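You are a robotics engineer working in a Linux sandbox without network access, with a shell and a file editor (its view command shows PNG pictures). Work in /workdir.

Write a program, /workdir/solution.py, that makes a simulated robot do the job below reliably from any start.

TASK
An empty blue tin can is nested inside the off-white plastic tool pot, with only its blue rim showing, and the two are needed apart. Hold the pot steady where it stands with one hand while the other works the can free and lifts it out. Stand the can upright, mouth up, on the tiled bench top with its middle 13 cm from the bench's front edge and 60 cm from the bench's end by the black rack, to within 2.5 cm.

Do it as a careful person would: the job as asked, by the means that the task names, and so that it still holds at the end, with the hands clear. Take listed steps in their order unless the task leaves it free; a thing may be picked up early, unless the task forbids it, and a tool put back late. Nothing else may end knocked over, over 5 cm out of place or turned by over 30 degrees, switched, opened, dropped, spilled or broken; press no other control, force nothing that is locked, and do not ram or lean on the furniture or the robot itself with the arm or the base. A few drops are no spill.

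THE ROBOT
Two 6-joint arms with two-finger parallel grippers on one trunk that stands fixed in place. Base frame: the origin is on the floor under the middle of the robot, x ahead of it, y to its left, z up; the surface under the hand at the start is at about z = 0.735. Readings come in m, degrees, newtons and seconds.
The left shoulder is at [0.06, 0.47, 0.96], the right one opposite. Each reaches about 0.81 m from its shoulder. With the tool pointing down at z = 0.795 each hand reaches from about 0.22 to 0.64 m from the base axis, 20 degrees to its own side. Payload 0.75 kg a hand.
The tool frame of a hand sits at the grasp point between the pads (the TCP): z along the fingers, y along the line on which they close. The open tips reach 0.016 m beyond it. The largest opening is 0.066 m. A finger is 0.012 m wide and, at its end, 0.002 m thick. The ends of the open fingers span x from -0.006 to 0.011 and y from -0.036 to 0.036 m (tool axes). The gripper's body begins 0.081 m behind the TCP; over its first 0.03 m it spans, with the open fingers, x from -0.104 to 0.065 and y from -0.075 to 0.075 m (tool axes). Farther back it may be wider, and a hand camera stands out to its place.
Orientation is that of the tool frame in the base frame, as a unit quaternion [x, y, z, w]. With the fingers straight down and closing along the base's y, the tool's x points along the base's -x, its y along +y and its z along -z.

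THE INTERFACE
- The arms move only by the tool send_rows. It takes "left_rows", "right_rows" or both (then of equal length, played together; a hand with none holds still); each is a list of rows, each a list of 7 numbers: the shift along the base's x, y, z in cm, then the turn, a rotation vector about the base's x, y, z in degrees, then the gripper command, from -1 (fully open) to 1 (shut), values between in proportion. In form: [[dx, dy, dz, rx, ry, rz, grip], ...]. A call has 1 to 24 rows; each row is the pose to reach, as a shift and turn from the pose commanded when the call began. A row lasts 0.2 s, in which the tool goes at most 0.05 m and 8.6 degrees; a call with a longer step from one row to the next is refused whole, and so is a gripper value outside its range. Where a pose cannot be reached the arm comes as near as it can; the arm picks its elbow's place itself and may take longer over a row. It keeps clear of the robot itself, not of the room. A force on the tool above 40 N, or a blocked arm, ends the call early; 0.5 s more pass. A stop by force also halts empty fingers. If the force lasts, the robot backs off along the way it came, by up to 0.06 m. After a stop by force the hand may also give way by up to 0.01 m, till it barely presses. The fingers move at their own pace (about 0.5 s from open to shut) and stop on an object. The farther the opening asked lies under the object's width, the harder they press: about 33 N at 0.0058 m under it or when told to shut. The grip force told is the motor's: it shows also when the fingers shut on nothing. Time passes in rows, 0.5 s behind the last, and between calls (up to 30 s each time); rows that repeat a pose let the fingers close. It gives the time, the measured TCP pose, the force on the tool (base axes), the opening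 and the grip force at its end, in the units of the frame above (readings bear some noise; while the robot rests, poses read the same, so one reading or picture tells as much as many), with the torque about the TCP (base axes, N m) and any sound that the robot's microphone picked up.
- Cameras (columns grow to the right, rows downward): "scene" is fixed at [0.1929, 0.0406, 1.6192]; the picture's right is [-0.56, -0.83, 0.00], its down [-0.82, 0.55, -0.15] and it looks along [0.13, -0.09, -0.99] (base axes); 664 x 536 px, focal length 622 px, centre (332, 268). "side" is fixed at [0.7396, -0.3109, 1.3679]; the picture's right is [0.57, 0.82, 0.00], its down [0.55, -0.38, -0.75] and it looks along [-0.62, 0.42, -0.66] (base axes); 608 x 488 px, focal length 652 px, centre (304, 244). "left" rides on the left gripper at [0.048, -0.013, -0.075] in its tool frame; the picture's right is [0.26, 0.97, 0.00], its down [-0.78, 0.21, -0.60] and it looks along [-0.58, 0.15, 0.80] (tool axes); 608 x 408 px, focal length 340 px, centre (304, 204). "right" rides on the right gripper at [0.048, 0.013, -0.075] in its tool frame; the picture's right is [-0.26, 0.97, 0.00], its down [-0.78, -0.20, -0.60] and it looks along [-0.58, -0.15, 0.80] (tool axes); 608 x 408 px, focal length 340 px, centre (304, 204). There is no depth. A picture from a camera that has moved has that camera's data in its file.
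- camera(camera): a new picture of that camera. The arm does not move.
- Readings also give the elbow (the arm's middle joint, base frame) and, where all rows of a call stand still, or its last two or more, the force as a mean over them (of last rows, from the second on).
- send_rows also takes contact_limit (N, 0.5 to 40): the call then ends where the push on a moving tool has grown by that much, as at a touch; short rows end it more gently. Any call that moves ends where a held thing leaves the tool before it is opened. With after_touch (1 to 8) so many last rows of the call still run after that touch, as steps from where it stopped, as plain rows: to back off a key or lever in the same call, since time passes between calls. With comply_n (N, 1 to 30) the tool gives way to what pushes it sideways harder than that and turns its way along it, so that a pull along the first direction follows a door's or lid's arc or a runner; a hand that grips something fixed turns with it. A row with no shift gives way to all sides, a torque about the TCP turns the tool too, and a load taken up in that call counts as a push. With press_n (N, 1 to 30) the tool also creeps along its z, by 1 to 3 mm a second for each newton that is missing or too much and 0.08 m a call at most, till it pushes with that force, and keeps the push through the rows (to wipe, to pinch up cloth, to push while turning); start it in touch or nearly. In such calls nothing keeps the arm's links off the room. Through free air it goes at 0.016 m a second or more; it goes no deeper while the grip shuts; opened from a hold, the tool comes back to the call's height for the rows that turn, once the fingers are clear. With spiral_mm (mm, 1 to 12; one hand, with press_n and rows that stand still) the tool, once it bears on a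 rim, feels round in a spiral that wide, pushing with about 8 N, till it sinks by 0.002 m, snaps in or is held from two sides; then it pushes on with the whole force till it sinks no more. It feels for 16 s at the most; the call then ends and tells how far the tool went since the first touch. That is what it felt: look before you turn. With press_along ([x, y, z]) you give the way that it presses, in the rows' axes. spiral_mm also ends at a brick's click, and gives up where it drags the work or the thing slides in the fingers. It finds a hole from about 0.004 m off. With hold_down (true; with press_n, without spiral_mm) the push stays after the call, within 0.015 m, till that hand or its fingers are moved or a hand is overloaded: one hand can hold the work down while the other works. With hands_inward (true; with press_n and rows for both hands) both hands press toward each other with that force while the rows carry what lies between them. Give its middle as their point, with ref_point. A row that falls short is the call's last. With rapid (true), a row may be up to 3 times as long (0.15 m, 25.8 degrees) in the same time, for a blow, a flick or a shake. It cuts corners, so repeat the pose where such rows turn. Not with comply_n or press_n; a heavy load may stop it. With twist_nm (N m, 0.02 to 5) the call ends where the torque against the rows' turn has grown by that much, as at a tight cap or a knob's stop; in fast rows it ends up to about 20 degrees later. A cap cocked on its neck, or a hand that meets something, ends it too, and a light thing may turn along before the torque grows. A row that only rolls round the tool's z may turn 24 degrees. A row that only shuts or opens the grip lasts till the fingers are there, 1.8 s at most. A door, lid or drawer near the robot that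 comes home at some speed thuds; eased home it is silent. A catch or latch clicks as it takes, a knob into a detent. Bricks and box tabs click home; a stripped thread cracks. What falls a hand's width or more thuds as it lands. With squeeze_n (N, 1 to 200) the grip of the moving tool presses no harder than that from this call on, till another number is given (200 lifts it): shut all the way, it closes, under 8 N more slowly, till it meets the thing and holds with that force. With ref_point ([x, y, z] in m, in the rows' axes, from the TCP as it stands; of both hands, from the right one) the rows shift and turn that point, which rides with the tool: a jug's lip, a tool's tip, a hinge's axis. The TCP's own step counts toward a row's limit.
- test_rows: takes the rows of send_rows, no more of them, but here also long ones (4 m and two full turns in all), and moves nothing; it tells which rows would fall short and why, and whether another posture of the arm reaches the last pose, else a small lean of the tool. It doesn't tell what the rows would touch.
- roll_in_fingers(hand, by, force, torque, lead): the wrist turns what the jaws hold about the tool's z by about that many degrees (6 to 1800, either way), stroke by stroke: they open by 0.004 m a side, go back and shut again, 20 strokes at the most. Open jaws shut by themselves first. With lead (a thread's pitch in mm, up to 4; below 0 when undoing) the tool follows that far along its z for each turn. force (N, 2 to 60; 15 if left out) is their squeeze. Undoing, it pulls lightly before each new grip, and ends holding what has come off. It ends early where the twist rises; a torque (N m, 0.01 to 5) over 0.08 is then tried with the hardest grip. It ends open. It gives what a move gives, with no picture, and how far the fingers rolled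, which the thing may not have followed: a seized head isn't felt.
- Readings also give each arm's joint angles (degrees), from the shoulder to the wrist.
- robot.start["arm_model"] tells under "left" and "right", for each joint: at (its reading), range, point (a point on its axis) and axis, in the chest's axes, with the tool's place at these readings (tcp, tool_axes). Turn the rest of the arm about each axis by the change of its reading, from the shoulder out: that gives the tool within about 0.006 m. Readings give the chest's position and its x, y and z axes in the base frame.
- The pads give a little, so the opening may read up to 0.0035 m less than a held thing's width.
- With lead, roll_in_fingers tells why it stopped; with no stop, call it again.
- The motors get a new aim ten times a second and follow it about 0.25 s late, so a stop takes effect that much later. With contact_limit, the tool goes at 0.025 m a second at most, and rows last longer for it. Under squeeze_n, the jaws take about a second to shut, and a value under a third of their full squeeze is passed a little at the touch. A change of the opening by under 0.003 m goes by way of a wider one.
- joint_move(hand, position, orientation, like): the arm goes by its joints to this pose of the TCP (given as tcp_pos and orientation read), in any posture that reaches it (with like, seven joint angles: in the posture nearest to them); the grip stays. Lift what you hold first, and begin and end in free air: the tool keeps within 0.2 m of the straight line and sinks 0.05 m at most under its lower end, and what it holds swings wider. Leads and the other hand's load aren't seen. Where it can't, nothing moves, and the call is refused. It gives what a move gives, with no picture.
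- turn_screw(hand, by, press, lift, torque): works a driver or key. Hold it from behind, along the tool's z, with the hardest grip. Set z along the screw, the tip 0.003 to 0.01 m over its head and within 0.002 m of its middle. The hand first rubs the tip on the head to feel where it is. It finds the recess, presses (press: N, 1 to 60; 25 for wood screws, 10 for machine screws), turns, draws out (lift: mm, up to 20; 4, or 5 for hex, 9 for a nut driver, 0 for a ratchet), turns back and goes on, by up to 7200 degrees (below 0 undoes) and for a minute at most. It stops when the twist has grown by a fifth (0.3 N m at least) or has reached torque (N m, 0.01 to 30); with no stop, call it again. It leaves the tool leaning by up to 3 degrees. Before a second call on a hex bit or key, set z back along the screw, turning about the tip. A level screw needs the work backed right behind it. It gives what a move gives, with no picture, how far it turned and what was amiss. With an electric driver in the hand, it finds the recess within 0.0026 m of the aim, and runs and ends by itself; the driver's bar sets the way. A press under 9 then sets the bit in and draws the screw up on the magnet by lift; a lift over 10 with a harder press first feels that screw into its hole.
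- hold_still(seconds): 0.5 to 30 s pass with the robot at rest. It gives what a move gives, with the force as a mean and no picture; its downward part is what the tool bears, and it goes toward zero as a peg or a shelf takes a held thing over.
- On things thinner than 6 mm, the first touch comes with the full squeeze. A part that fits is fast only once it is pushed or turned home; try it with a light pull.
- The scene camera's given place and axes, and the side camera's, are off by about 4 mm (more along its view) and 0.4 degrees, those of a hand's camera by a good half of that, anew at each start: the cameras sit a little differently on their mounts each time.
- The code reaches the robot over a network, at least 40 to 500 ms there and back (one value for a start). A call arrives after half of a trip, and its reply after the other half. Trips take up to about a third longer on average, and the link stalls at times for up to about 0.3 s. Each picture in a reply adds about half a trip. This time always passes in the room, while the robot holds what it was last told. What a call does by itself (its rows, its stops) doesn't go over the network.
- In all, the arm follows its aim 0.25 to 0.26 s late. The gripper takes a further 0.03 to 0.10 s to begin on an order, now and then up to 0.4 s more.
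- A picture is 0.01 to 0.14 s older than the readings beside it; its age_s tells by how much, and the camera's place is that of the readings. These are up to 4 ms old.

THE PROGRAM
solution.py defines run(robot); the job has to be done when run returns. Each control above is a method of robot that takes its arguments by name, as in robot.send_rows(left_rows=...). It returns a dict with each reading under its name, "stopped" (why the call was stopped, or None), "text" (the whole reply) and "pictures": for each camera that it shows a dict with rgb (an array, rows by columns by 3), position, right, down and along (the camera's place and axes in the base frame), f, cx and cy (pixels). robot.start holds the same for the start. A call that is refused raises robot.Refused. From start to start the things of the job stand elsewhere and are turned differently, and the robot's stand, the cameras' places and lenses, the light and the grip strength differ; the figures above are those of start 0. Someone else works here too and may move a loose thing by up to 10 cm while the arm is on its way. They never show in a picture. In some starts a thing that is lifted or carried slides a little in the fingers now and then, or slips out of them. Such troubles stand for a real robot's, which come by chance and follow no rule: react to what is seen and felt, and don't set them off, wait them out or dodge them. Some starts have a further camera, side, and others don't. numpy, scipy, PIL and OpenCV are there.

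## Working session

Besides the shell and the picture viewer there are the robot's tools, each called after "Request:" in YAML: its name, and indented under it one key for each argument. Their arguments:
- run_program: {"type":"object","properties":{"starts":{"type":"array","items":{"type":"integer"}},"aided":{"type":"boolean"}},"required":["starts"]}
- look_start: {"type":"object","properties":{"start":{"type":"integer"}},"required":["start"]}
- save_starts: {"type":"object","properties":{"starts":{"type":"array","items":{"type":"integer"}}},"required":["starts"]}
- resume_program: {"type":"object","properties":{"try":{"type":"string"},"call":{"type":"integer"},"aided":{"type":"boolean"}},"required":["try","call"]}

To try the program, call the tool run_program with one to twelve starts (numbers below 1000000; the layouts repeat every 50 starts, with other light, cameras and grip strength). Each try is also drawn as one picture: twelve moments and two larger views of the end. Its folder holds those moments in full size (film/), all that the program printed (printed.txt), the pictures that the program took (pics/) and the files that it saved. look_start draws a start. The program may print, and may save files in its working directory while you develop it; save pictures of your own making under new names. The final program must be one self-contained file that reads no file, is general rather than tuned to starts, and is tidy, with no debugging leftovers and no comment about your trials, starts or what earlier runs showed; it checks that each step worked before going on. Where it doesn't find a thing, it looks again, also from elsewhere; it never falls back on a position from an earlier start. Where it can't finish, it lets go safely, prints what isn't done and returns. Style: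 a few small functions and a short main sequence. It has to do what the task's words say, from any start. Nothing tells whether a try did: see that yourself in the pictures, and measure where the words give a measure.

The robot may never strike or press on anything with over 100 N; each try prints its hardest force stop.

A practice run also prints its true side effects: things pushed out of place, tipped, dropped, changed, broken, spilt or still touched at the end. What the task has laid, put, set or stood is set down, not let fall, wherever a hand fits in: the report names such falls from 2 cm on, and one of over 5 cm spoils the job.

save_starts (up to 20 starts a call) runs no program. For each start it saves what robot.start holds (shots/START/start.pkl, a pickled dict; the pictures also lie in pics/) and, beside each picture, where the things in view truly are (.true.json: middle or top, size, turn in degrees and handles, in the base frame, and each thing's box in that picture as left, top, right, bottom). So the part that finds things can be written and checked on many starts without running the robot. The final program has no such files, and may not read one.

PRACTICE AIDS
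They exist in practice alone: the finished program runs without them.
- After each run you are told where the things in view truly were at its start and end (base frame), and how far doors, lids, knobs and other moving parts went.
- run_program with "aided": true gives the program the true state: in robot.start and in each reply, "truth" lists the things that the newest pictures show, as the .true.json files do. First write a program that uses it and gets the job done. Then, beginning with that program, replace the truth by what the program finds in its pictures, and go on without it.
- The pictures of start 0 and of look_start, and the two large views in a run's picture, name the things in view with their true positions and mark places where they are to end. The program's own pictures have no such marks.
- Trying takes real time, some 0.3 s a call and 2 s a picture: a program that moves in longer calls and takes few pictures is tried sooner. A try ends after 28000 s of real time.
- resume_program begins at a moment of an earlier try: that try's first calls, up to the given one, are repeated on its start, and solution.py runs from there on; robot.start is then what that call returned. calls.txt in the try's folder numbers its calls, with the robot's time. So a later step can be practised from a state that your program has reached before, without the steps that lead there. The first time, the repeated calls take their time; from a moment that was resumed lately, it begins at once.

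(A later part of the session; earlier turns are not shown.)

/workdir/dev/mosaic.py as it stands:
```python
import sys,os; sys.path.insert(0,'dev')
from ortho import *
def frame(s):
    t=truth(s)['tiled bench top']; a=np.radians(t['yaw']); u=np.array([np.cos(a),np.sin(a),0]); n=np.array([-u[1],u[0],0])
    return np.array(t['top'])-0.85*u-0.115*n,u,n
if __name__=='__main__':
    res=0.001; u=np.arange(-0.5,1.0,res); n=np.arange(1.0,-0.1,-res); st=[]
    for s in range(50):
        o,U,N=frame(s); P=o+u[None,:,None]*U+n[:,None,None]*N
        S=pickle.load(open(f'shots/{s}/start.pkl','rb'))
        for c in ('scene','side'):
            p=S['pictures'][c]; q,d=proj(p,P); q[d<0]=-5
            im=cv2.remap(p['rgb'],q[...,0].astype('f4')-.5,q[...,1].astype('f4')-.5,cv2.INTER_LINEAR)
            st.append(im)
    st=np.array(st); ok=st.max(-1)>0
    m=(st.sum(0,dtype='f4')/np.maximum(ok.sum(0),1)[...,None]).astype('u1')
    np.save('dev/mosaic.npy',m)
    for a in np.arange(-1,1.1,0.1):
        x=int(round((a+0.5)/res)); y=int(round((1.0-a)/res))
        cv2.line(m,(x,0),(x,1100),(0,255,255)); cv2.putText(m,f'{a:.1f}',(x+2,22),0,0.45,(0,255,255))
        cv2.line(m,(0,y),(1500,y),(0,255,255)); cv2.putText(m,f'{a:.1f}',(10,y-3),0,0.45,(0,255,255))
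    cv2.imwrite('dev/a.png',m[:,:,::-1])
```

```bash
cd /workdir && wc -l dev/p1.py dev/p2.py dev/p3.py dev/debug.py && cat dev/p1.py
```

```text
  230 dev/p1.py
  260 dev/p2.py
  215 dev/p3.py
   49 dev/debug.py
  754 total
import itertools
from collections import namedtuple
from types import SimpleNamespace

import cv2
import numpy as np
from scipy import ndimage, optimize
from scipy.spatial.transform import Rotation

UP = np.array([0.0, 0.0, 1.0])
BENCH_Z = 0.735
FROM_FRONT, FROM_END = 0.13, 0.60
TILE_STEPS = np.array([[0.08, 0.0], [0.04, 0.072]])
TILE_CELLS = np.array([[1 / 0.04, 0.0], [1 / 0.08, 1 / 0.048]])
OPEN = 0.066
HOLDING_REACH = 0.815
EASY_STRETCH = 0.562
HANGING_SLANT = 0.06
LOOKOUTS = ((0.46, -0.03, -0.45, 0.4), (0.42, 0.05, -0.35, 0.25), (0.38, 0.11, -0.25, 0.17),
            (0.32, 0.14, -0.25, 0.17), (0.26, 0.14, -0.35, 0.17), (0.3, 0.05, -0.55, 0.17))
SAG_AND_PLAY = np.radians([[0, -1.55, -0.37, 0, 0.1, 0], [0.15, 1.2, 0.48, 0.1, 0.22, 0.05]]).T

Vessel = namedtuple("Vessel", "name mouth top grip_depth")
POT = Vessel("pot", 0.0435, BENCH_Z + 0.125, 0.022)
CAN = Vessel("can", 0.031, BENCH_Z + 0.11, 0.003)


class Setback(Exception):
    """A step did not work."""


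def require(condition, trouble):
    if not condition:
        raise Setback(trouble)


def heading(angle):
    return np.array([np.cos(angle), np.sin(angle), 0.0])


def bearing(vector):
    return np.arctan2(vector[1], vector[0])


def apart(a, b):
    return np.linalg.norm((a - b)[:2])


def turn(vector):
    return Rotation.from_rotvec(vector).as_matrix()


def rotvec(matrix):
    return Rotation.from_matrix(matrix).as_rotvec()


def grid(middle, reach, step):
    sides = [np.arange(-round(r / step), round(r / step) + 1) * step for r in reach]
    return middle + np.stack(np.meshgrid(*sides), -1).reshape(-1, len(reach))


def climb(score, start, steps):
    simplex = start + np.vstack([np.zeros(len(start)), np.diag(steps)])
    found = optimize.minimize(lambda x: -score(x), start, method="Nelder-Mead", options={"initial_simplex": simplex, "fatol": 1e-3})
    return found.x, -found.fun


def thin(items, count):
    return items[np.random.default_rng(0).permutation(len(items))[:count]]


# Seeing


class View:
    """A picture with its camera's pose."""

    def __init__(self, picture):
        self.rgb = cv2.GaussianBlur(np.asarray(picture["rgb"], np.float32), (0, 0), 0.8)
        self.shade = np.log(self.rgb.mean(-1) + 20)
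        self.place = np.array(picture["position"], float)
        self.axes = Rotation.from_matrix(np.column_stack([picture[k] for k in ("right", "down", "along")])).as_matrix()
        self.focal, self.centre = picture["f"], np.array([picture["cx"], picture["cy"]]) - 0.5
        self.registered = False

    def shade_at(self, points):
        local = (points - self.place) @ self.axes
        pixels = self.centre + self.focal * local[..., :2] / np.maximum(local[..., 2:], 1e-3)
        return ndimage.map_coordinates(self.shade, np.moveaxis(pixels[..., ::-1], -1, 0), order=1, cval=np.nan)

    def on_bench(self, pixels, change=np.zeros(6)):
        """Where the pixels meet the bench plane, with the camera turned and shifted by change."""
        rays = np.c_[(pixels - self.centre) / self.focal, np.ones(len(pixels))] @ (turn(change[:3]) @ self.axes).T
        place = self.place + change[3:]
        return place + rays * (BENCH_Z - place[2]) / np.minimum(rays[:, 2:], -1e-3)

    def red_pixels(self):
        """The pixels of red tiles, and those on their sharp outlines."""
        r, g, b = np.moveaxis(self.rgb, -1, 0)
        redness = (r - 2 * g + b) / (r + g + b + 30)
        red = ndimage.binary_opening((redness > 0.11) & (r > 1.25 * b))
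        outline = red & ~ndimage.binary_erosion(red, border_value=1) & (ndimage.minimum_filter(redness, 5) < 0.05)
        return [np.argwhere(mask)[:, ::-1].astype(float) for mask in (red, outline)]


class Bench:
    """The bench's tile pattern: its direction, its offset and where it stops at the front."""

    def __init__(self, yaw, *offset):
        self.yaw, self.offset, self.front = yaw, np.array(offset), -np.inf
        self.axes = np.array([heading(yaw), heading(yaw + np.pi / 2)])

    def flat(self, points):
        """Distances along and into the bench."""
        return (points - [0.45, 0, 0]) @ self.axes.T

    def point(self, along, into, height):
        return np.array([along, into]) @ self.axes + [0.45, 0, height]

    def cells(self, points):
        return (self.flat(points) - self.offset) @ TILE_CELLS.T

    def on_red(self, points):
        return np.floor(self.cells(points)).sum(-1) % 3 == 0

    def likeness(self, points):
        """A smooth score that peaks when the points lie on red tiles."""
        s, t = (self.cells(points).T - 0.5) * (2 * np.pi / 3)
        return np.mean(np.cos(s + t) + np.cos(2 * s - t) + np.cos(2 * t - s))

    def outline_gap(self, points):
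        cells = self.cells(points)[:, None]
        corners = np.floor(cells) + grid(0, (1, 1), 1)
        return np.where(corners.sum(-1) % 3 == 0, np.abs(cells - corners - 0.5).max(-1) - 0.5, 9).min(1)


def pattern_stop(distances, matches):
    """The least distance down to which the red pixels go on matching the pattern."""
    order = np.argsort(-distances)
    gains = np.cumsum(matches[order] - 0.75)
    return distances[order][np.argmax(gains > gains.max() - 5)]


def fit_bench(view):
    """The bench as a fixed camera shows it, or None."""
    faces, outlines = view.red_pixels()
    if len(faces) < 2000:
        return None
    faces, outlines = view.on_bench(faces), view.on_bench(thin(outlines, 6000))
    few = thin(faces, 1500)
    offsets = grid(0, (0.4, 0.4), 0.2) @ TILE_STEPS

    def likeness(guess):
        return Bench(*guess).likeness(few)

    sectors = np.radians(np.arange(-180, 0, 2)).reshape(6, -1)
    guesses = [max(([yaw, *offset] for yaw in yaws for offset in offsets), key=likeness) for yaws in sectors]
    fit = max((climb(likeness, g, [0.01, 0.005, 0.005])[0] for g in guesses), key=lambda g: Bench(*g).on_red(faces).mean())
    for _ in range(3):
        bench = Bench(*fit)
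        bench.front = pattern_stop(bench.flat(faces)[:, 1], bench.on_red(faces))
        inside = outlines[bench.flat(outlines)[:, 1] > bench.front + 0.005]
        fit = optimize.least_squares(lambda g: Bench(*g).outline_gap(inside), fit, loss="cauchy", f_scale=0.05, x_scale=0.01).x
    matches = bench.on_red(faces[bench.flat(faces)[:, 1] > bench.front])
    return bench if len(matches) > 2000 and matches.mean() > 0.8 else None


def register(view, bench, doubt):
    """Corrects a hand camera's pose, uncertain by doubt (turn and shift), by the tiles; tells whether they matched."""
    faces, outlines = view.red_pixels()
    scale = np.repeat(doubt, 3)

    def usable(pixels, change):
        points = view.on_bench(pixels, change * scale)
        return pixels[(bench.flat(points)[:, 1] > bench.front + 0.01) & (np.linalg.norm(points - view.place, axis=1) < 1)]

    def coarse(change):
        return 0.015 * change @ change - bench.likeness(view.on_bench(few, change * scale))

    def fine(change):
        return 0.005 * change @ change + np.log1p((bench.outline_gap(view.on_bench(edges, change * scale)) / 0.04) ** 2).mean()

    few = thin(usable(faces, np.zeros(6)), 800)
    if len(few) < 800:
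        return False
    guesses = sorted(grid(0, (2.4, 2.4, 2.4, 0, 0, 0), 0.6), key=coarse)[:20]
    change = min((optimize.minimize(coarse, guess) for guess in guesses), key=lambda found: found.fun).x
    for _ in range(2):
        change[3:] = min(change[3:] + grid(0, (2, 2), 1) @ TILE_STEPS @ bench.axes / doubt[1], key=np.linalg.norm)
        edges = thin(usable(outlines, change), 2000)
        change = optimize.minimize(fine, change, tol=1e-3).x
    matches = bench.on_red(view.on_bench(usable(faces, change), change * scale))
    view.quality = matches.mean(), len(matches), change  #DBG
    if len(matches) < 800 or matches.mean() < 0.8 or np.abs(change).max() > 4:
        return False
    view.place, view.axes = view.place + (change * scale)[3:], turn((change * scale)[:3]) @ view.axes
    return True


def fit_end(view, bench):
    """How far along the bench the tiles in view stop toward the rack, or None if too few show."""
    points = view.on_bench(view.red_pixels()[0])
    points = points[(bench.flat(points)[:, 1] > bench.front) & (np.linalg.norm(points - view.place, axis=1) < 1)]
    along, matches = bench.flat(points)[:, 0], bench.on_red(points)
    for near in np.arange(along.min(), along.max(), 0.01):
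        strip = matches[np.abs(along - near) < 0.02]
        if len(strip) > 120 and strip.mean() > 0.85:
            return pattern_stop(along[along < near + 0.03], matches[along < near + 0.03])
    return None


def mouth_score(view, middles, radius, band, count):
    """How clearly a light rim round a dark mouth shows at these places, up to 1."""
    spokes = np.array([heading(a) for a in np.arange(count) * 2 * np.pi / count])
    rim, inside = (view.shade_at(middles[..., None, :] + r * spokes) for r in (radius + band, radius - band))
    return np.nan_to_num(np.tanh(2 * (rim - inside))).mean(-1)


def find_mouth(view, radius, near, reach, rise=0.0):
    """The middle of a level round mouth within reach of near and rise of its height, or None."""

    def refine(start, band):
        return climb(lambda middle: mouth_score(view, middle, radius, band, 180), start, [0.001, 0.001, rise / 10])

    tried = grid(near, (reach, reach, rise), 0.003)
    likeliest = tried[np.argsort(mouth_score(view, tried, radius, 0.0018, 24))[-12:]]
    middle, score = max((refine(start, 0.0013) for start in likeliest), key=lambda found: found[1])
    view.score = score  #DBG
    pixel = np.linalg.norm(middle - view.place) / view.focal
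    return refine(middle, 1.2 * pixel)[0] if score > 0.55 else None
```

```bash
cd /workdir && cat dev/p2.py
```

```text
# Moving


def hand_axes(azimuth, lean):
    """Tool axes that lean from straight down toward azimuth, with the camera on the upper side."""
    z = np.sin(lean) * heading(azimuth) - np.cos(lean) * UP
    y = heading(azimuth - np.pi / 2)
    return np.column_stack([np.cross(y, z), y, z])


class Arm:
    """One arm. It learns how far each joint's aim must lead, and where its camera shows it to be."""

    def __init__(self, robot, name):
        self.robot, self.name, self.reply = robot, name, robot.start
        self.side = 1 if name == "left" else -1
        model, chest = robot.start["arm_model"][name], np.array(robot.start["chest position"])
        self.real = np.ptp(model["range"], axis=1) > 0
        self.rest, self.limits = np.radians(model["at"])[self.real], np.radians(model["range"])[self.real].T
        self.limits += np.radians([[5, 5, 28, 5, 5, 5], [-5, -3, -5, -5, -5, -5]])
        self.pivots, self.hinges = (model["point"] + chest)[self.real], np.array(model["axis"])[self.real]
        self.rest_place, self.rest_axes = model["tcp"] + chest, turn(rotvec(np.transpose(model["tool_axes"])))
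        self.shoulder, self.hand_length = self.pivots[1], np.linalg.norm(self.rest_place - self.pivots[4])
        self.aim, self.grip = self.joints(), -1.0
        self.sag_and_play, self.doubt = SAG_AND_PLAY.copy(), np.tile(np.eye(2), (6, 1, 1))
        self.shift, self.twist = np.zeros(3), np.eye(3)
        self.bench = self.load = None

    def reading(self, key):
        return np.array(self.reply[f"{self.name}_{key}"])

    def read_pose(self):
        return self.reading("tcp_pos"), Rotation.from_quat(self.reading("orientation")).as_matrix()

    def pose(self):
        place, axes = self.read_pose()
        return place + self.shift, self.twist @ axes

    def joints(self):
        return self.solve(*self.read_pose(), np.radians(self.reading("joint angles"))[self.real], bounded=False)

    def stretch(self, place, axes):
        """The distance from the shoulder to the wrist that a pose needs."""
        return np.linalg.norm(place - self.shift - self.hand_length * self.twist.T @ axes[:, 2] - self.shoulder)

    def forward(self, joints):
        spin, slide = np.eye(3), np.zeros(3)
        for pivot, step in zip(self.pivots, turn(self.hinges * (joints - self.rest)[:, None])):
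            spin, slide = spin @ step, slide + spin @ (pivot - step @ pivot)
        return spin @ self.rest_place + slide, spin @ self.rest_axes

    def miss(self, joints, place, axes):
        at, facing = self.forward(joints)
        return np.r_[at - place, 0.04 * rotvec(facing @ axes.T)]

    def solve(self, place, axes, seed, bounded=True):
        """The joints nearest to a pose; beyond reach the place comes before the orientation."""
        bounds = self.limits if bounded else (-np.inf, np.inf)
        return optimize.least_squares(self.miss, np.clip(seed, *bounds), bounds=bounds, args=(place, axes), gtol=1e-9, max_nfev=40).x

    def posture(self, place, axes):
        """The joints for a pose with the wrist least rolled."""
        waist = self.hinges[0, 2] * bearing(place - self.shoulder)
        found = [self.solve(place, axes, [waist, 0.5, 1.4, first, 0.6, last]) for first, last in itertools.product((-1.8, 0, 1.8), (-1.8, 1.8))]
        return min(found, key=lambda q: np.linalg.norm(self.miss(q, place, axes)) + 1e-4 * np.abs(q[3:]).max())

    def stopped(self):
        """Whether the last call was cut short. Only at long reach may mere joint friction read as a great force."""
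        if self.reply["stopped"]:
            print("STOP", self.reply["stopped"][:90], self.reading("joint angles"), self.reading("finger_gap"))  #DBG
            self.aim = self.joints() + self.sag_and_play[:, 0]
            self.doubt += np.diag([1.0, 0.0])
            require(self.stretch(*self.pose()) > 0.54, f"the {self.name} arm was stopped: {self.reply['stopped']}")
        return bool(self.reply["stopped"])

    def tries(self):
        yield from range(6)
        raise Setback(f"the {self.name} arm is stopped again and again")

    def jump(self, place, axes):
        """Goes through free air by the joints; where the robot plans no way, by even steps of all joints."""
        aim = self.posture(place, axes) + SAG_AND_PLAY[:, 0]
        place, axes = self.forward(aim)
        like = np.zeros(len(self.real))
        like[self.real] = np.degrees(aim)
        self.shift, self.twist = np.zeros(3), np.eye(3)
        self.doubt += np.diag([1.0, 0.25])
        for _ in self.tries():
            try:
                self.reply = self.robot.joint_move(hand=self.name, position=place.tolist(), like=like.tolist(),
                                                   orientation=Rotation.from_matrix(axes).as_quat().tolist())
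            except self.robot.Refused:
                print("REFUSED jump")  #DBG
                if self.send(np.linspace(self.aim, aim, 48)):
                    return
            else:
                self.aim = aim
                if not self.stopped():
                    return

    def send(self, aims):
        """Plays joint aims as rows; tells whether they all ran."""
        for first in range(0, len(aims), 24):
            start, facing = self.forward(self.aim)
            poses = [self.forward(aim) for aim in aims[first:first + 24]]
            rows = [np.r_[100 * (p - start), np.degrees(rotvec(a @ facing.T)), self.grip].tolist() for p, a in poses]
            self.reply = self.robot.send_rows(**{f"{self.name}_rows": rows})
            self.aim = aims[first:first + 24][-1]
            if self.stopped():
                return False
        return True

    def set_gap(self, gap):
        self.grip = 1 - 2 * gap / OPEN
        for _ in self.tries():
            if self.send([self.aim]):
                return

    def plan(self, place, axes, step):
        """The aims for a straight line, and the way each joint last turns; one that turns back first takes up its play."""
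        held = joints = self.joints()
        start, facing = self.forward(joints)
        shift, swing = place - self.pose()[0], rotvec(self.twist.T @ axes @ facing.T)
        count = int(max(np.linalg.norm(shift) / step, np.linalg.norm(swing) / 0.05)) + 1
        aims, way, lead = [self.aim], np.zeros(6), self.aim - joints
        for share in np.arange(1, count + 1) / count:
            joints = self.solve(start + share * shift, turn(share * swing) @ facing, joints)
            moving = np.abs(joints - held) > [0.001, 0.001, 0.001, 0.006, 0.004, 0.01]
            way = np.where(moving, np.sign(joints - held), way)
            lead = np.where(moving, self.sag_and_play[:, 0] + way * self.sag_and_play[:, 1], lead)
            slack = np.abs(held + lead - aims[-1]).max()
            if slack > 0.015:
                aims.extend(np.linspace(aims[-1], held + lead, int(slack / 0.04) + 2)[1:])
            held = np.where(moving, joints, held)
            aims.append(held + lead)
        return aims[1:] + aims[-1:] * 2, way

    def move(self, place, axes, step=0.015, free=True):
        distance = np.linalg.norm(place - self.pose()[0])
        for _ in self.tries():
            aims, way = self.plan(place, axes, step)
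            if self.send(aims):
                return self.learn(way * free, distance)

    def learn(self, way, distance):
        """A Kalman step on the sag and play of each joint that turned freely."""
        leads = self.aim - self.joints()
        self.doubt += np.diag([4.0, 1.0]) * (distance + 0.005)
        for joint in np.flatnonzero(way):
            weights, doubt = np.array([1, way[joint]]), self.doubt[joint]
            gain = doubt @ weights / (weights @ doubt @ weights + 0.005)
            self.sag_and_play[joint] += gain * (leads[joint] - weights @ self.sag_and_play[joint])
            doubt -= np.outer(gain, weights @ doubt)
        self.sag_and_play = np.clip(self.sag_and_play, SAG_AND_PLAY * [1, 0.3] - [0.02, 0], SAG_AND_PLAY * [1, 2] + [0.02, 0.003])

    def settle(self, place, axes, step=0.015, within=0.005):
        """Moves and corrects until the hand is at its place; an error in height counts half."""
        for _ in range(4):
            self.move(place, axes, step)
            error = np.linalg.norm((self.pose()[0] - place) * [1, 1, 0.5])
            if error < within:
                return
        require(error < within + 0.005, f"the {self.name} hand cannot get to its place")

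    def bear_down(self, place, axes, above):
        """Lowers the hand from above place by small steps, until what lies under it holds it back."""
        height = np.inf
        for aim in place + np.outer(np.arange(above, -0.025, -0.004), UP):
            self.move(aim, axes, step=0.003, free=False)
            before, height = height, self.pose()[0][2]
            if height > aim[2] + 0.0065 and height > before - 0.002:
                return
        raise Setback(f"the {self.name} hand met nothing")

    def look(self):
        """A picture from the hand; where the tiles show, they correct the hand's pose."""
        view = View(self.robot.camera(camera=self.name)["pictures"][self.name])
        tcp, axes = self.read_pose()[0], view.axes
        offset = view.place - tcp
        view.place, view.axes = tcp + self.shift + self.twist @ offset, self.twist @ axes
        view.registered = register(view, self.bench, (0.025, 0.006) if self.shift.any() else (0.06, 0.012))
        if view.registered:
            self.twist = view.axes @ axes.T
            self.shift = view.place - self.twist @ offset - tcp
        return view

    def find(self, vessel, near, reach):
        middle = find_mouth(self.look(), vessel.mouth, near, reach, rise=0.012)
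        require(middle is not None, f"the {self.name} hand does not see the {vessel.name}")
        return middle

    def park(self):
        """Draws the empty hand up from its work, opens it and takes it out of the cameras' way."""
        place, axes = self.pose()
        home = self.shoulder + [0.28, 0.0, 0.13]
        if place[2] < POT.top + 0.08:
            self.move(place + 0.012 * UP, axes, step=0.006)
            self.move(place + 0.06 * (UP - axes[:, 2]), axes)
        if self.grip > -1:
            self.set_gap(OPEN)
        if np.linalg.norm(place - home) > 0.03:
            self.jump(home, hand_axes(-self.side * np.pi / 2, 0.0))


class Load:
    """A vessel that hangs on fingers spread inside its mouth. It is steered by the middle of its foot."""

    def __init__(self, arm, vessel, mouth, azimuth, lean):
        place, axes = arm.pose()
        self.arm, self.vessel, self.azimuth, self.lean = arm, vessel, azimuth, lean
        self.offset, self.gap = axes.T @ (mouth - place), arm.reading("finger_gap")
        self.body = axes.T @ (HANGING_SLANT * heading(azimuth) - UP) * (vessel.top - BENCH_Z)

    def held(self):
        return self.arm.reading("finger_gap") < OPEN - 0.003

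    def hang(self):
        """The foot in tool axes; the tapered fingers part further as the vessel slides down them."""
        return self.offset + self.body + [0, 0, self.arm.reading("finger_gap") - self.gap]

    def foot(self):
        place, axes = self.arm.pose()
        return place + axes @ self.hang()

    def look(self):
        """Corrects by a picture where the hand is and how the vessel hangs on it."""
        view = self.arm.look()
        axes = self.arm.pose()[1]
        expected = self.foot() - axes @ self.body
        mouth = find_mouth(view, self.vessel.mouth, expected, 0.012, rise=0.009)
        print("     held", None if mouth is None else ((mouth - expected) * 1000).round(1))  #DBG
        if mouth is not None:
            self.offset += axes.T @ ((mouth - expected) * [1, 1, 0])

    def hand_pose(self, foot):
        """The hand's pose for this place of the foot; it leans more where the elbow would get too straight."""
        for lean in self.lean + np.radians(np.arange(0, 20, 0.25)):
            axes = hand_axes(self.azimuth, lean)
            if self.arm.stretch(foot - axes @ self.hang(), axes) < EASY_STRETCH:
                break
        return foot - axes @ self.hang(), axes

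    def centred(self, foot, share):
        """The place for the foot that keeps this lowest share of the slanting vessel centred over foot."""
        return foot + self.hand_pose(foot)[1] @ self.body * [share / 2, share / 2, 0]

    def carry(self, foot, step=0.012, within=0.008):
        self.arm.settle(*self.hand_pose(foot), step, within)
        require(self.held(), f"the {self.vessel.name} slipped off the fingers")

    def set_down(self, foot, above=0.012):
        self.arm.bear_down(*self.hand_pose(foot), above)
        self.let_go()

    def let_go(self):
        self.arm.set_gap(0.01)
        self.arm.load = None
        self.arm.park()
```

```bash
cd /workdir && cat dev/p3.py; cat dev/debug.py; cat dev/res.py; cat dev/lay.py
```

```text
# The steps of the job


def fixed_views(robot):
    for name in ("scene", "side"):
        if name in robot.start["pictures"]:
            yield View(robot.camera(camera=name)["pictures"][name])


def find_bench(robot):
    for view in itertools.chain(fixed_views(robot), fixed_views(robot)):
        bench = fit_bench(view)
        if bench:
            return bench
    raise Setback("the bench was not found")


def find_goal(left):
    """Pans along the bench toward the rack, so that its end shows in several pictures, and measures off the goal."""
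    bench, ends = left.bench, []
    for along, into, swing, lean in LOOKOUTS:
        go = left.move if left.shift.any() else left.jump
        go(left.shoulder + np.array([along, into]) @ bench.axes + 0.2 * UP, hand_axes(bench.yaw + swing, lean))
        view = left.look()
        end = fit_end(view, bench) if view.registered else None
        if end is not None:
            ends.append(end)
    left.park()
    print("     ENDS", (np.array(ends) * 1000).round(0))  #DBG
    agreed = [end for end in ends if sum(abs(end - other) < 0.012 for other in ends) > 1]
    require(agreed, "the bench's end was not found")
    end = np.median([end for end in agreed if end < min(agreed) + 0.02])
    return bench.point(end + FROM_END, bench.front + FROM_FRONT, CAN.top)


def locate(right, goal, vessel):
    """The middle of a standing vessel's mouth, from the fixed cameras or else from the right hand."""
    along, into = right.bench.axes

    def hand_views():
        for distance in (0.1, 0.3, 0.0):
            lookout = goal + distance * along - 0.08 * into + 0.22 * UP
            right.jump(lookout, hand_axes(bearing(lookout - right.shoulder) + 0.35, 0.6))
            view = right.look()
            right.park()
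            yield view

    near = np.r_[(goal + 0.18 * along)[:2], vessel.top]
    for view in itertools.chain(fixed_views(right.robot), hand_views()):
        middle = find_mouth(view, vessel.mouth, near, 0.33)
        if middle is not None:
            return middle
    raise Setback(f"the {vessel.name} is not to be seen standing")


def on_bench(place):
    return np.r_[place[:2], BENCH_Z]


def hold_pot(arm, pot):
    """Presses the pot down with the shut fingers on the near side of its rim; returns where it stands."""
    straight = bearing(pot - arm.shoulder)
    azimuth = straight + np.copysign(np.radians(15), arm.bench.yaw - straight)
    axes = hand_axes(azimuth, np.radians(65))
    to_grip = -0.039 * heading(azimuth) - axes @ [-0.004, 0.0, 0.016]
    arm.jump(pot + to_grip - 0.03 * heading(azimuth) + 0.11 * UP, axes)
    pot = arm.find(POT, pot, 0.1)
    for height in (0.045, 0.022):
        arm.settle(pot + to_grip + height * UP, axes)
        pot = arm.find(POT, pot, 0.02)
    arm.set_gap(0.0)
    arm.settle(pot + to_grip + 0.008 * UP, axes, within=0.002)
    arm.bear_down(pot + to_grip, axes, above=0.0)
    return pot


def to_grip(vessel, axes):
    """From a mouth's middle to the TCP, such that the leaning, tapered fingers bear evenly on the rim."""
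    return 0.4 * vessel.mouth * axes[:, 2] * [1, 1, 0] / -axes[2, 2] + vessel.grip_depth * axes[:, 2]


def least_lean(arm, vessel, mouth, azimuth, spot):
    """The steepest attitude in which the hand can grip the vessel and bring it to spot with a bent elbow."""
    for lean in np.radians(np.arange(20, 33)):
        ends = (mouth, hand_axes(azimuth, lean)), (spot, hand_axes(bearing(spot - arm.shoulder), lean))
        if all(arm.stretch(place + to_grip(vessel, axes), axes) < EASY_STRETCH for place, axes in ends):
            break
    return lean


def take(arm, vessel, mouth, spot):
    """Spreads the fingers inside a vessel's mouth, with the wrist swung away from the other arm."""
    azimuth = bearing(mouth - arm.shoulder) - arm.side * np.radians(20)
    lean = least_lean(arm, vessel, mouth, azimuth, spot)
    axes = hand_axes(azimuth, lean)
    offset = to_grip(vessel, axes)
    arm.jump(mouth + offset + 0.13 * UP - 0.03 * heading(azimuth), axes)
    mouth = arm.find(vessel, mouth, 0.1)
    arm.settle(mouth + offset + (0.06 + vessel.grip_depth) * UP, axes, within=0.008)
    mouth = arm.find(vessel, mouth, 0.02)
    arm.set_gap(0.005)
    arm.settle(mouth + offset + (0.024 + vessel.grip_depth) * UP, axes, step=0.008, within=0.003)
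    arm.move(mouth + offset, axes, step=0.006, free=False)
    require(arm.pose()[0][2] < mouth[2] + offset[2] + 0.007, f"the fingers do not get into the {vessel.name}")
    arm.set_gap(OPEN)
    arm.load = Load(arm, vessel, mouth + (arm.pose()[0] - mouth - offset) * [1, 1, 0], azimuth, lean)
    require(0.02 < arm.load.gap < 0.056, f"the fingers have no good hold of the {vessel.name}")
    arm.load.look()
    return arm.load


def stand(load, spot):
    """Brings the load low over the spot, looks how it hangs there and sets it down."""
    load.carry(on_bench(spot) + 0.022 * UP)
    load.look()
    load.carry(on_bench(spot) + 0.016 * UP, within=0.004)
    load.set_down(on_bench(spot))


def slide_pot(arm, pot, can, slide):
    """Slides the pot over the bench by the can inside it."""
    load = take(arm, CAN, can, can + slide)
    way = heading(bearing(slide))
    for place in (pot, pot + slide + 0.009 * way, pot + slide):
        load.carry(load.centred(on_bench(place) + 0.014 * UP, 1.0), step=0.006, within=0.004)
    load.set_down(load.foot() - 0.01 * UP, above=0.006)


def move_can_out(taker, holder, pot, can, spot):
    """Holds the pot, lifts the can out of it and stands it on the spot."""
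    held = hold_pot(holder, pot)
    rest = holder.reading("tcp_pos")
    load = take(taker, CAN, can + held - pot, spot)
    require(np.linalg.norm(taker.reply[f"{holder.name}_tcp_pos"] - rest) < 0.006, "the holding fingers slid off the pot")
    foot = on_bench(held) + 0.004 * heading(bearing(holder.pose()[1][:, 2]))
    for height, share_inside in ((0.018, 1.0), (0.07, 0.5), (0.15, 0.0)):
        load.carry(load.centred(foot + height * UP, share_inside), step=0.008)
    holder.park()
    clear = on_bench(foot + (spot - foot) * min(1, 0.115 / apart(spot, foot)))
    load.azimuth = bearing(spot - taker.shoulder)
    load.carry(clear + 0.15 * UP)
    load.carry(clear + 0.03 * UP)
    stand(load, spot)


def shift(arm, vessel, mouth, spot):
    load = take(arm, vessel, mouth, spot)
    load.carry(load.foot() + 0.022 * UP, step=0.006)
    stand(load, spot)


def clear_away(arms):
    """Sets down whatever is held, where it is, and parks both hands."""
    for arm in arms:
        if arm.load and arm.load.held():
            foot = arm.load.foot()
            arm.load.set_down(on_bench(foot), above=foot[2] - BENCH_Z)
        elif arm.load:
            arm.load.let_go()
    for arm in arms:
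        arm.park()


def nearest_first(arms, place):
    return sorted(arms, key=lambda arm: apart(place, arm.shoulder))


def advance(left, right, job):
    """Looks at how things stand and does the next step; job.undone names it, or is None when none is left."""
    if job.goal is None:
        left.bench = right.bench = find_bench(left.robot)
        job.goal = find_goal(left)
    pot, can = locate(right, job.goal, POT), locate(right, job.goal, CAN)
    taker, holder = nearest_first((left, right), can)
    too_far, room = apart(pot, holder.shoulder) - job.reach, apart(pot, job.goal)
    spot = job.goal + np.clip(0.105 - room, 0, 0.008) * heading(bearing(job.goal - pot))
    if apart(pot, can) < 0.04:
        job.undone = "the can has not been stood at its place outside the pot"
        if too_far > 0.01:
            job.home = pot if job.home is None else job.home
            slide_pot(taker, pot, can, (too_far + 0.005) * heading(bearing(holder.shoulder - pot)))
        elif room < 0.087:
            slide_pot(taker, pot, can, (0.1 - room) * heading(bearing(pot - job.goal)))
        else:
            job.reach -= 0.02
            move_can_out(taker, holder, pot, can, spot)
    elif apart(can, job.goal) > 0.015:
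        job.undone = "the can is out of the pot, but not at its place"
        shift(taker, CAN, can, spot)
    elif job.home is not None and apart(pot, job.home) > 0.015:
        job.undone = "the pot is not back where it stood"
        shift(nearest_first((left, right), pot)[0], POT, pot, job.home)
    else:
        job.undone = None


def attempt(robot, step, *arguments):
    try:
        step(*arguments)
    except (Setback, robot.Refused) as trouble:
        print(f"Setback: {trouble}")
        return False
    return True


def run(robot):
    arms = Arm(robot, "left"), Arm(robot, "right")
    job = SimpleNamespace(goal=None, home=None, reach=HOLDING_REACH, undone="the can is still in the pot")
    for _ in range(8):
        if job.undone and attempt(robot, clear_away, arms):
            attempt(robot, advance, *arms, job)
    attempt(robot, clear_away, arms)
    print(f"Not done: {job.undone}." if job.undone else "Done: the can stands at its place, apart from the pot.")


# ---- development hooks
import pickle, time
np.set_printoptions(precision=4, suppress=True, linewidth=220)
LOG = []
class Spy:
    def __init__(s, robot): s._r = robot; s.start = robot.start; s.Refused = robot.Refused; s.truth = robot.start.get('truth'); s.clock = 0; s.n = 0
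    def __getattr__(s, name):
        def call(**k):
            r = getattr(s._r, name)(**k); LOG.append((name, k, r)); s.n += 1
            s.truth = r.get('truth', s.truth); s.clock = r.get('clock', s.clock); return r
        return call
    def things(s):
        return ' '.join('%s %s y%s t%s;' % (t['name'][-3:], t['centre'], t.get('yaw'), t.get('tilt')) for t in s.truth or [] if t['name'] in ('white tool pot', 'blue tool can'))
def _wrap(name, text):
    f = getattr(Arm, name)
    def g(self, *a, **k):
        r = None
        try:
            r = f(self, *a, **k); return r
        finally: print(f'{self.robot.n:3d} t{self.robot.clock:.0f} {self.name[0].upper()} {name}', text(self, r, *a, **k))
    setattr(Arm, name, g)
_mm = lambda v: (np.array(v) * 1000).round(1)
_st = lambda s: f"F {s.reading('wrist_force')} gap {s.reading('finger_gap')} | {s.robot.things()}"
_wrap('move', lambda s, r, p, A, *a, **k: f"{p} err {_mm(s.pose()[0]-p)} {np.degrees(rotvec(s.pose()[1]@A.T)).round(1)} " + _st(s))
_wrap('jump', lambda s, r, p, A: f"{p} err {_mm(s.pose()[0]-p)} q {s.reading('joint angles')} lean {np.degrees(np.arccos(-A[2,2])):.0f}")
_wrap('set_gap', lambda s, r, g: f"{g} at {s.pose()[0]} " + _st(s))
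def _lk(s, v):
    s.view = v; q = getattr(v, 'quality', (0, 0))
    return f"{v.registered} q {q[0]:.2f} {q[1]} twist {np.degrees(rotvec(s.twist)).round(1)} shift {_mm(s.shift)}"
_wrap('look', _lk)
_wrap('find', lambda s, r, v, near, reach: f"{v.name} {r} score {s.view.score:.2f} moved {_mm(r-near) if r is not None else None}")
_run = run
def run(robot):
    try: _run(Spy(robot))
    finally: pickle.dump(LOG, open('log.pkl', 'wb'))

_fm = find_mouth
def find_mouth(view, radius, near, reach, rise=0.0):
    r = _fm(view, radius, near, reach, rise); print('     mouth', radius, r, 'score %.2f' % view.score); return r
_fg = find_goal
def find_goal(*a):
    r = _fg(*a); print('     GOAL', r); return r

_print = print
def print(*a):
    with open('trace.txt', 'a') as f: _print(*a, file=f)
    if str(a[0]).startswith(('Setback', 'Done', 'Not', 'REFUSED')): _print(*[str(x)[:110] if not str(x).startswith('Done') else 'Done' for x in a])
"""Summary of runs: python3 dev/res.py NNN"""
import sys,glob,pickle,re; sys.path.insert(0,'dev')
import numpy as np
from mosaic import frame
for d in sorted(sum((glob.glob(f'runs/{a}_*') for a in sys.argv[1:]),[]),key=lambda d:(d[5:8],int(d.split('start')[1]))):
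    s=int(d.split('start')[1]); o,U,N=frame(s%50); g=o+0.2*U+0.115*N
    T=open(d+'/trace.txt').read(); L=pickle.load(open(d+'/log.pkl','rb'))
    ends=re.search(r'ENDS (\[.*\])',T); G=re.search(r'GOAL \[(.*)\]',T)
    ge=(np.array(G.group(1).split(),float)-g)@np.array([U,N]).T*1000 if G else None
    tr={}; tilt=0
    for n,a,r in L:
        for t in r.get('truth',[]): tr[t['name']]=t
        tilt=max(tilt,tr.get('blue tool can',{}).get('tilt',0) or 0)
    c=tr.get('blue tool can'); ce=((np.array(c['centre'])-g)@np.array([U,N]).T*1000).round(0) if c else None
    print(d[5:],'L%d'%(s%50),'ends',re.sub(r'[\s.]+',' ',ends.group(1)) if ends else None,'goal err',None if ge is None else ge.round(0),'can err',ce,'maxtilt',tilt,'stops',T.count('STOP'),'leans',re.findall(r'lean (2[1-9]|3\d)\b',T)[1:],'held',re.sub(r'\s+',' ',' '.join(re.findall(r'held (.*)',T))))
import sys; sys.path.insert(0,'dev')
import numpy as np, json, glob
from ortho import truth
from mosaic import frame
for s in range(50):
    t={x['name']:x for x in truth(s)} if not isinstance(truth(s),dict) else truth(s)
    o,u,n=frame(s)
    o=np.array(o)[:2];u=np.array(u)[:2];n=np.array(n)[:2]
    p=np.array(t['white tool pot']['centre'])[:2]; g=o+0.2*u+0.115*n
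    L=np.array([.06,.47]);R=np.array([.06,-.47])
    b=lambda v: np.degrees(np.arctan2(v[1],v[0]))
    print(s,'pot',p.round(3),'un %.3f %.3f'%((p-o)@u,(p-o)@n),'goal',g.round(3),'dL %.3f dRpot %.3f dRgoal %.3f dLgoal %.3f'%tuple(map(np.linalg.norm,(p-L,p-R,g-R,g-L))),'pot-goal %.3f dir %.0f  bearingR(goal) %.0f bearingL(pot) %.0f'%(np.linalg.norm(p-g),b(p-g),b(g-R),b(p-L)))
```

```bash
cd /workdir && python3 dev/lay.py | awk '{print}' | cut -c1-170
```

```text
0 pot [ 0.438 -0.099] un 0.380 0.055 goal [0.353 0.071] dL 0.683 dRpot 0.530 dRgoal 0.615 dLgoal 0.496 pot-goal 0.190 dir -63  bearingR(goal) 62 bearingL(pot) -56
1 pot [ 0.434 -0.033] un 0.380 0.049 goal [0.353 0.142] dL 0.627 dRpot 0.575 dRgoal 0.678 dLgoal 0.440 pot-goal 0.192 dir -65  bearingR(goal) 64 bearingL(pot) -53
2 pot [ 0.523 -0.184] un 0.500 0.104 goal [0.318 0.036] dL 0.801 dRpot 0.544 dRgoal 0.568 dLgoal 0.505 pot-goal 0.300 dir -47  bearingR(goal) 63 bearingL(pot) -55
3 pot [ 0.613 -0.132] un 0.526 0.105 goal [0.389 0.106] dL 0.817 dRpot 0.648 dRgoal 0.663 dLgoal 0.491 pot-goal 0.326 dir -47  bearingR(goal) 60 bearingL(pot) -47
4 pot [ 0.593 -0.112] un 0.498 0.105 goal [0.389 0.106] dL 0.789 dRpot 0.642 dRgoal 0.663 dLgoal 0.491 pot-goal 0.298 dir -47  bearingR(goal) 60 bearingL(pot) -48
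5 pot [ 0.474 -0.064] un 0.380 0.155 goal [0.318 0.036] dL 0.676 dRpot 0.580 dRgoal 0.568 dLgoal 0.505 pot-goal 0.185 dir -33  bearingR(goal) 63 bearingL(pot) -52
6 pot [ 0.602 -0.192] un 0.562 0.105 goal [0.353 0.071] dL 0.856 dRpot 0.609 dRgoal 0.615 dLgoal 0.496 pot-goal 0.362 dir -47  bearingR(goal) 62 bearingL(pot) -51
7 pot [ 0.608 -0.127] un 0.519 0.105 goal [0.389 0.106] dL 0.810 dRpot 0.646 dRgoal 0.663 dLgoal 0.491 pot-goal 0.319 dir -47  bearingR(goal) 60 bearingL(pot) -47
8 pot [ 0.525 -0.012] un 0.380 0.178 goal [0.353 0.071] dL 0.670 dRpot 0.653 dRgoal 0.615 dLgoal 0.496 pot-goal 0.190 dir -26  bearingR(goal) 62 bearingL(pot) -46
9 pot [ 0.634 -0.224] un 0.557 0.104 goal [0.389 0.036] dL 0.901 dRpot 0.624 dRgoal 0.603 dLgoal 0.545 pot-goal 0.357 dir -47  bearingR(goal) 57 bearingL(pot) -50
10 pot [ 0.621 -0.211] un 0.538 0.104 goal [0.389 0.036] dL 0.882 dRpot 0.618 dRgoal 0.603 dLgoal 0.545 pot-goal 0.338 dir -47  bearingR(goal) 57 bearingL(pot) -51
11 pot [ 0.537 -0.198] un 0.520 0.104 goal [0.318 0.036] dL 0.821 dRpot 0.549 dRgoal 0.568 dLgoal 0.505 pot-goal 0.320 dir -47  bearingR(goal) 63 bearingL(pot) -54
12 pot [ 0.41  -0.071] un 0.340 0.104 goal [0.318 0.036] dL 0.644 dRpot 0.531 dRgoal 0.568 dLgoal 0.505 pot-goal 0.141 dir -49  bearingR(goal) 63 bearingL(pot) -57
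13 pot [ 0.464 -0.074] un 0.380 0.041 goal [0.389 0.106] dL 0.678 dRpot 0.566 dRgoal 0.663 dLgoal 0.491 pot-goal 0.195 dir -67  bearingR(goal) 60 bearingL(pot) -53
14 pot [ 0.454 -0.115] un 0.453 0.105 goal [0.282 0.071] dL 0.705 dRpot 0.530 dRgoal 0.585 dLgoal 0.457 pot-goal 0.253 dir -47  bearingR(goal) 68 bearingL(pot) -56
15 pot [ 0.566 -0.156] un 0.511 0.105 goal [0.353 0.071] dL 0.805 dRpot 0.596 dRgoal 0.615 dLgoal 0.496 pot-goal 0.311 dir -47  bearingR(goal) 62 bearingL(pot) -51
16 pot [ 0.533 -0.194] un 0.514 0.104 goal [0.318 0.036] dL 0.815 dRpot 0.548 dRgoal 0.568 dLgoal 0.505 pot-goal 0.314 dir -47  bearingR(goal) 63 bearingL(pot) -55
17 pot [ 0.484 -0.073] un 0.444 0.105 goal [0.318 0.107] dL 0.689 dRpot 0.581 dRgoal 0.632 dLgoal 0.446 pot-goal 0.244 dir -47  bearingR(goal) 66 bearingL(pot) -52
18 pot [ 0.522 -0.016] un 0.380 0.173 goal [0.353 0.071] dL 0.671 dRpot 0.648 dRgoal 0.615 dLgoal 0.496 pot-goal 0.190 dir -27  bearingR(goal) 62 bearingL(pot) -46
19 pot [ 0.414 -0.052] un 0.380 0.021 goal [0.353 0.142] dL 0.631 dRpot 0.548 dRgoal 0.678 dLgoal 0.440 pot-goal 0.203 dir -73  bearingR(goal) 64 bearingL(pot) -56
20 pot [ 0.45 -0.04] un 0.347 0.105 goal [0.353 0.071] dL 0.642 dRpot 0.581 dRgoal 0.615 dLgoal 0.496 pot-goal 0.147 dir -49  bearingR(goal) 62 bearingL(pot) -53
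21 pot [ 0.511 -0.1  ] un 0.432 0.106 goal [0.353 0.071] dL 0.727 dRpot 0.583 dRgoal 0.615 dLgoal 0.496 pot-goal 0.232 dir -47  bearingR(goal) 62 bearingL(pot) -52
22 pot [ 0.451 -0.112] un 0.348 0.105 goal [ 0.353 -0.   ] dL 0.701 dRpot 0.530 dRgoal 0.554 dLgoal 0.554 pot-goal 0.148 dir -49  bearingR(goal) 58 bearingL(pot) -56
23 pot [ 0.539 -0.069] un 0.380 0.147 goal [0.389 0.036] dL 0.721 dRpot 0.625 dRgoal 0.603 dLgoal 0.545 pot-goal 0.183 dir -35  bearingR(goal) 57 bearingL(pot) -48
24 pot [ 0.485 -0.075] un 0.446 0.105 goal [0.318 0.106] dL 0.691 dRpot 0.580 dRgoal 0.631 dLgoal 0.447 pot-goal 0.246 dir -47  bearingR(goal) 66 bearingL(pot) -52
25 pot [ 0.433 -0.023] un 0.322 0.105 goal [0.353 0.071] dL 0.618 dRpot 0.582 dRgoal 0.615 dLgoal 0.496 pot-goal 0.123 dir -50  bearingR(goal) 62 bearingL(pot) -53
26 pot [ 0.508 -0.169] un 0.479 0.104 goal [0.318 0.036] dL 0.780 dRpot 0.540 dRgoal 0.568 dLgoal 0.505 pot-goal 0.279 dir -47  bearingR(goal) 63 bearingL(pot) -55
27 pot [ 0.604 -0.194] un 0.514 0.104 goal [0.389 0.036] dL 0.858 dRpot 0.610 dRgoal 0.603 dLgoal 0.545 pot-goal 0.314 dir -47  bearingR(goal) 57 bearingL(pot) -51
28 pot [ 0.602 -0.121] un 0.562 0.105 goal [0.353 0.142] dL 0.802 dRpot 0.645 dRgoal 0.678 dLgoal 0.440 pot-goal 0.362 dir -47  bearingR(goal) 64 bearingL(pot) -47
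29 pot [ 0.57  -0.038] un 0.380 0.141 goal [0.424 0.071] dL 0.720 dRpot 0.668 dRgoal 0.652 dLgoal 0.541 pot-goal 0.182 dir -37  bearingR(goal) 56 bearingL(pot) -45
30 pot [ 0.401 -0.062] un 0.327 0.104 goal [0.318 0.036] dL 0.632 dRpot 0.532 dRgoal 0.568 dLgoal 0.505 pot-goal 0.128 dir -50  bearingR(goal) 63 bearingL(pot) -57
31 pot [ 0.475 -0.062] un 0.379 0.057 goal [0.389 0.106] dL 0.675 dRpot 0.582 dRgoal 0.663 dLgoal 0.491 pot-goal 0.188 dir -63  bearingR(goal) 60 bearingL(pot) -52
32 pot [ 0.646 -0.235] un 0.573 0.105 goal [0.389 0.036] dL 0.917 dRpot 0.631 dRgoal 0.603 dLgoal 0.545 pot-goal 0.373 dir -47  bearingR(goal) 57 bearingL(pot) -50
33 pot [0.526 0.059] un 0.380 0.179 goal [0.353 0.142] dL 0.621 dRpot 0.705 dRgoal 0.678 dLgoal 0.440 pot-goal 0.191 dir -26  bearingR(goal) 64 bearingL(pot) -41
34 pot [ 0.536 -0.126] un 0.518 0.104 goal [0.318 0.107] dL 0.763 dRpot 0.587 dRgoal 0.632 dLgoal 0.446 pot-goal 0.319 dir -47  bearingR(goal) 66 bearingL(pot) -51
35 pot [0.557 0.02 ] un 0.379 0.173 goal [0.389 0.106] dL 0.670 dRpot 0.698 dRgoal 0.663 dLgoal 0.491 pot-goal 0.188 dir -27  bearingR(goal) 60 bearingL(pot) -42
36 pot [ 0.557 -0.147] un 0.498 0.105 goal [0.353 0.071] dL 0.792 dRpot 0.593 dRgoal 0.615 dLgoal 0.496 pot-goal 0.298 dir -47  bearingR(goal) 62 bearingL(pot) -51
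37 pot [ 0.482 -0.056] un 0.380 0.166 goal [0.318 0.036] dL 0.674 dRpot 0.591 dRgoal 0.568 dLgoal 0.505 pot-goal 0.188 dir -29  bearingR(goal) 63 bearingL(pot) -51
38 pot [ 0.483 -0.002] un 0.293 0.105 goal [0.424 0.071] dL 0.634 dRpot 0.631 dRgoal 0.652 dLgoal 0.541 pot-goal 0.093 dir -51  bearingR(goal) 56 bearingL(pot) -48
39 pot [0.505 0.038] un 0.380 0.149 goal [0.353 0.142] dL 0.620 dRpot 0.675 dRgoal 0.678 dLgoal 0.440 pot-goal 0.184 dir -34  bearingR(goal) 64 bearingL(pot) -44
40 pot [ 0.446 -0.107] un 0.341 0.105 goal [ 0.353 -0.   ] dL 0.694 dRpot 0.530 dRgoal 0.554 dLgoal 0.554 pot-goal 0.141 dir -49  bearingR(goal) 58 bearingL(pot) -56
41 pot [ 0.54  -0.059] un 0.423 0.105 goal [0.389 0.106] dL 0.714 dRpot 0.632 dRgoal 0.663 dLgoal 0.491 pot-goal 0.223 dir -48  bearingR(goal) 60 bearingL(pot) -48
42 pot [ 0.547 -0.137] un 0.533 0.105 goal [0.318 0.106] dL 0.778 dRpot 0.590 dRgoal 0.631 dLgoal 0.447 pot-goal 0.333 dir -47  bearingR(goal) 66 bearingL(pot) -51
43 pot [ 0.477 -0.138] un 0.435 0.104 goal [0.318 0.036] dL 0.737 dRpot 0.533 dRgoal 0.568 dLgoal 0.505 pot-goal 0.235 dir -48  bearingR(goal) 63 bearingL(pot) -56
44 pot [ 0.649 -0.168] un 0.577 0.105 goal [0.389 0.106] dL 0.868 dRpot 0.662 dRgoal 0.663 dLgoal 0.491 pot-goal 0.377 dir -47  bearingR(goal) 60 bearingL(pot) -47
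45 pot [ 0.643 -0.233] un 0.569 0.104 goal [0.389 0.036] dL 0.913 dRpot 0.629 dRgoal 0.603 dLgoal 0.545 pot-goal 0.369 dir -47  bearingR(goal) 57 bearingL(pot) -50
46 pot [ 0.312 -0.08 ] un 0.380 0.027 goal [0.4 0.1] dL 0.605 dRpot 0.464 dRgoal 0.664 dLgoal 0.502 pot-goal 0.200 dir -116  bearingR(goal) 59 bearingL(pot) -65
47 pot [ 0.533 -0.123] un 0.414 0.104 goal [0.389 0.036] dL 0.759 dRpot 0.587 dRgoal 0.603 dLgoal 0.545 pot-goal 0.214 dir -48  bearingR(goal) 57 bearingL(pot) -51
48 pot [ 0.312 -0.08 ] un 0.380 0.027 goal [0.4 0.1] dL 0.605 dRpot 0.464 dRgoal 0.664 dLgoal 0.502 pot-goal 0.200 dir -116  bearingR(goal) 59 bearingL(pot) -65
49 pot [ 0.533 -0.123] un 0.414 0.104 goal [0.389 0.036] dL 0.759 dRpot 0.587 dRgoal 0.603 dLgoal 0.545 pot-goal 0.214 dir -48  bearingR(goal) 57 bearingL(pot) -51
```

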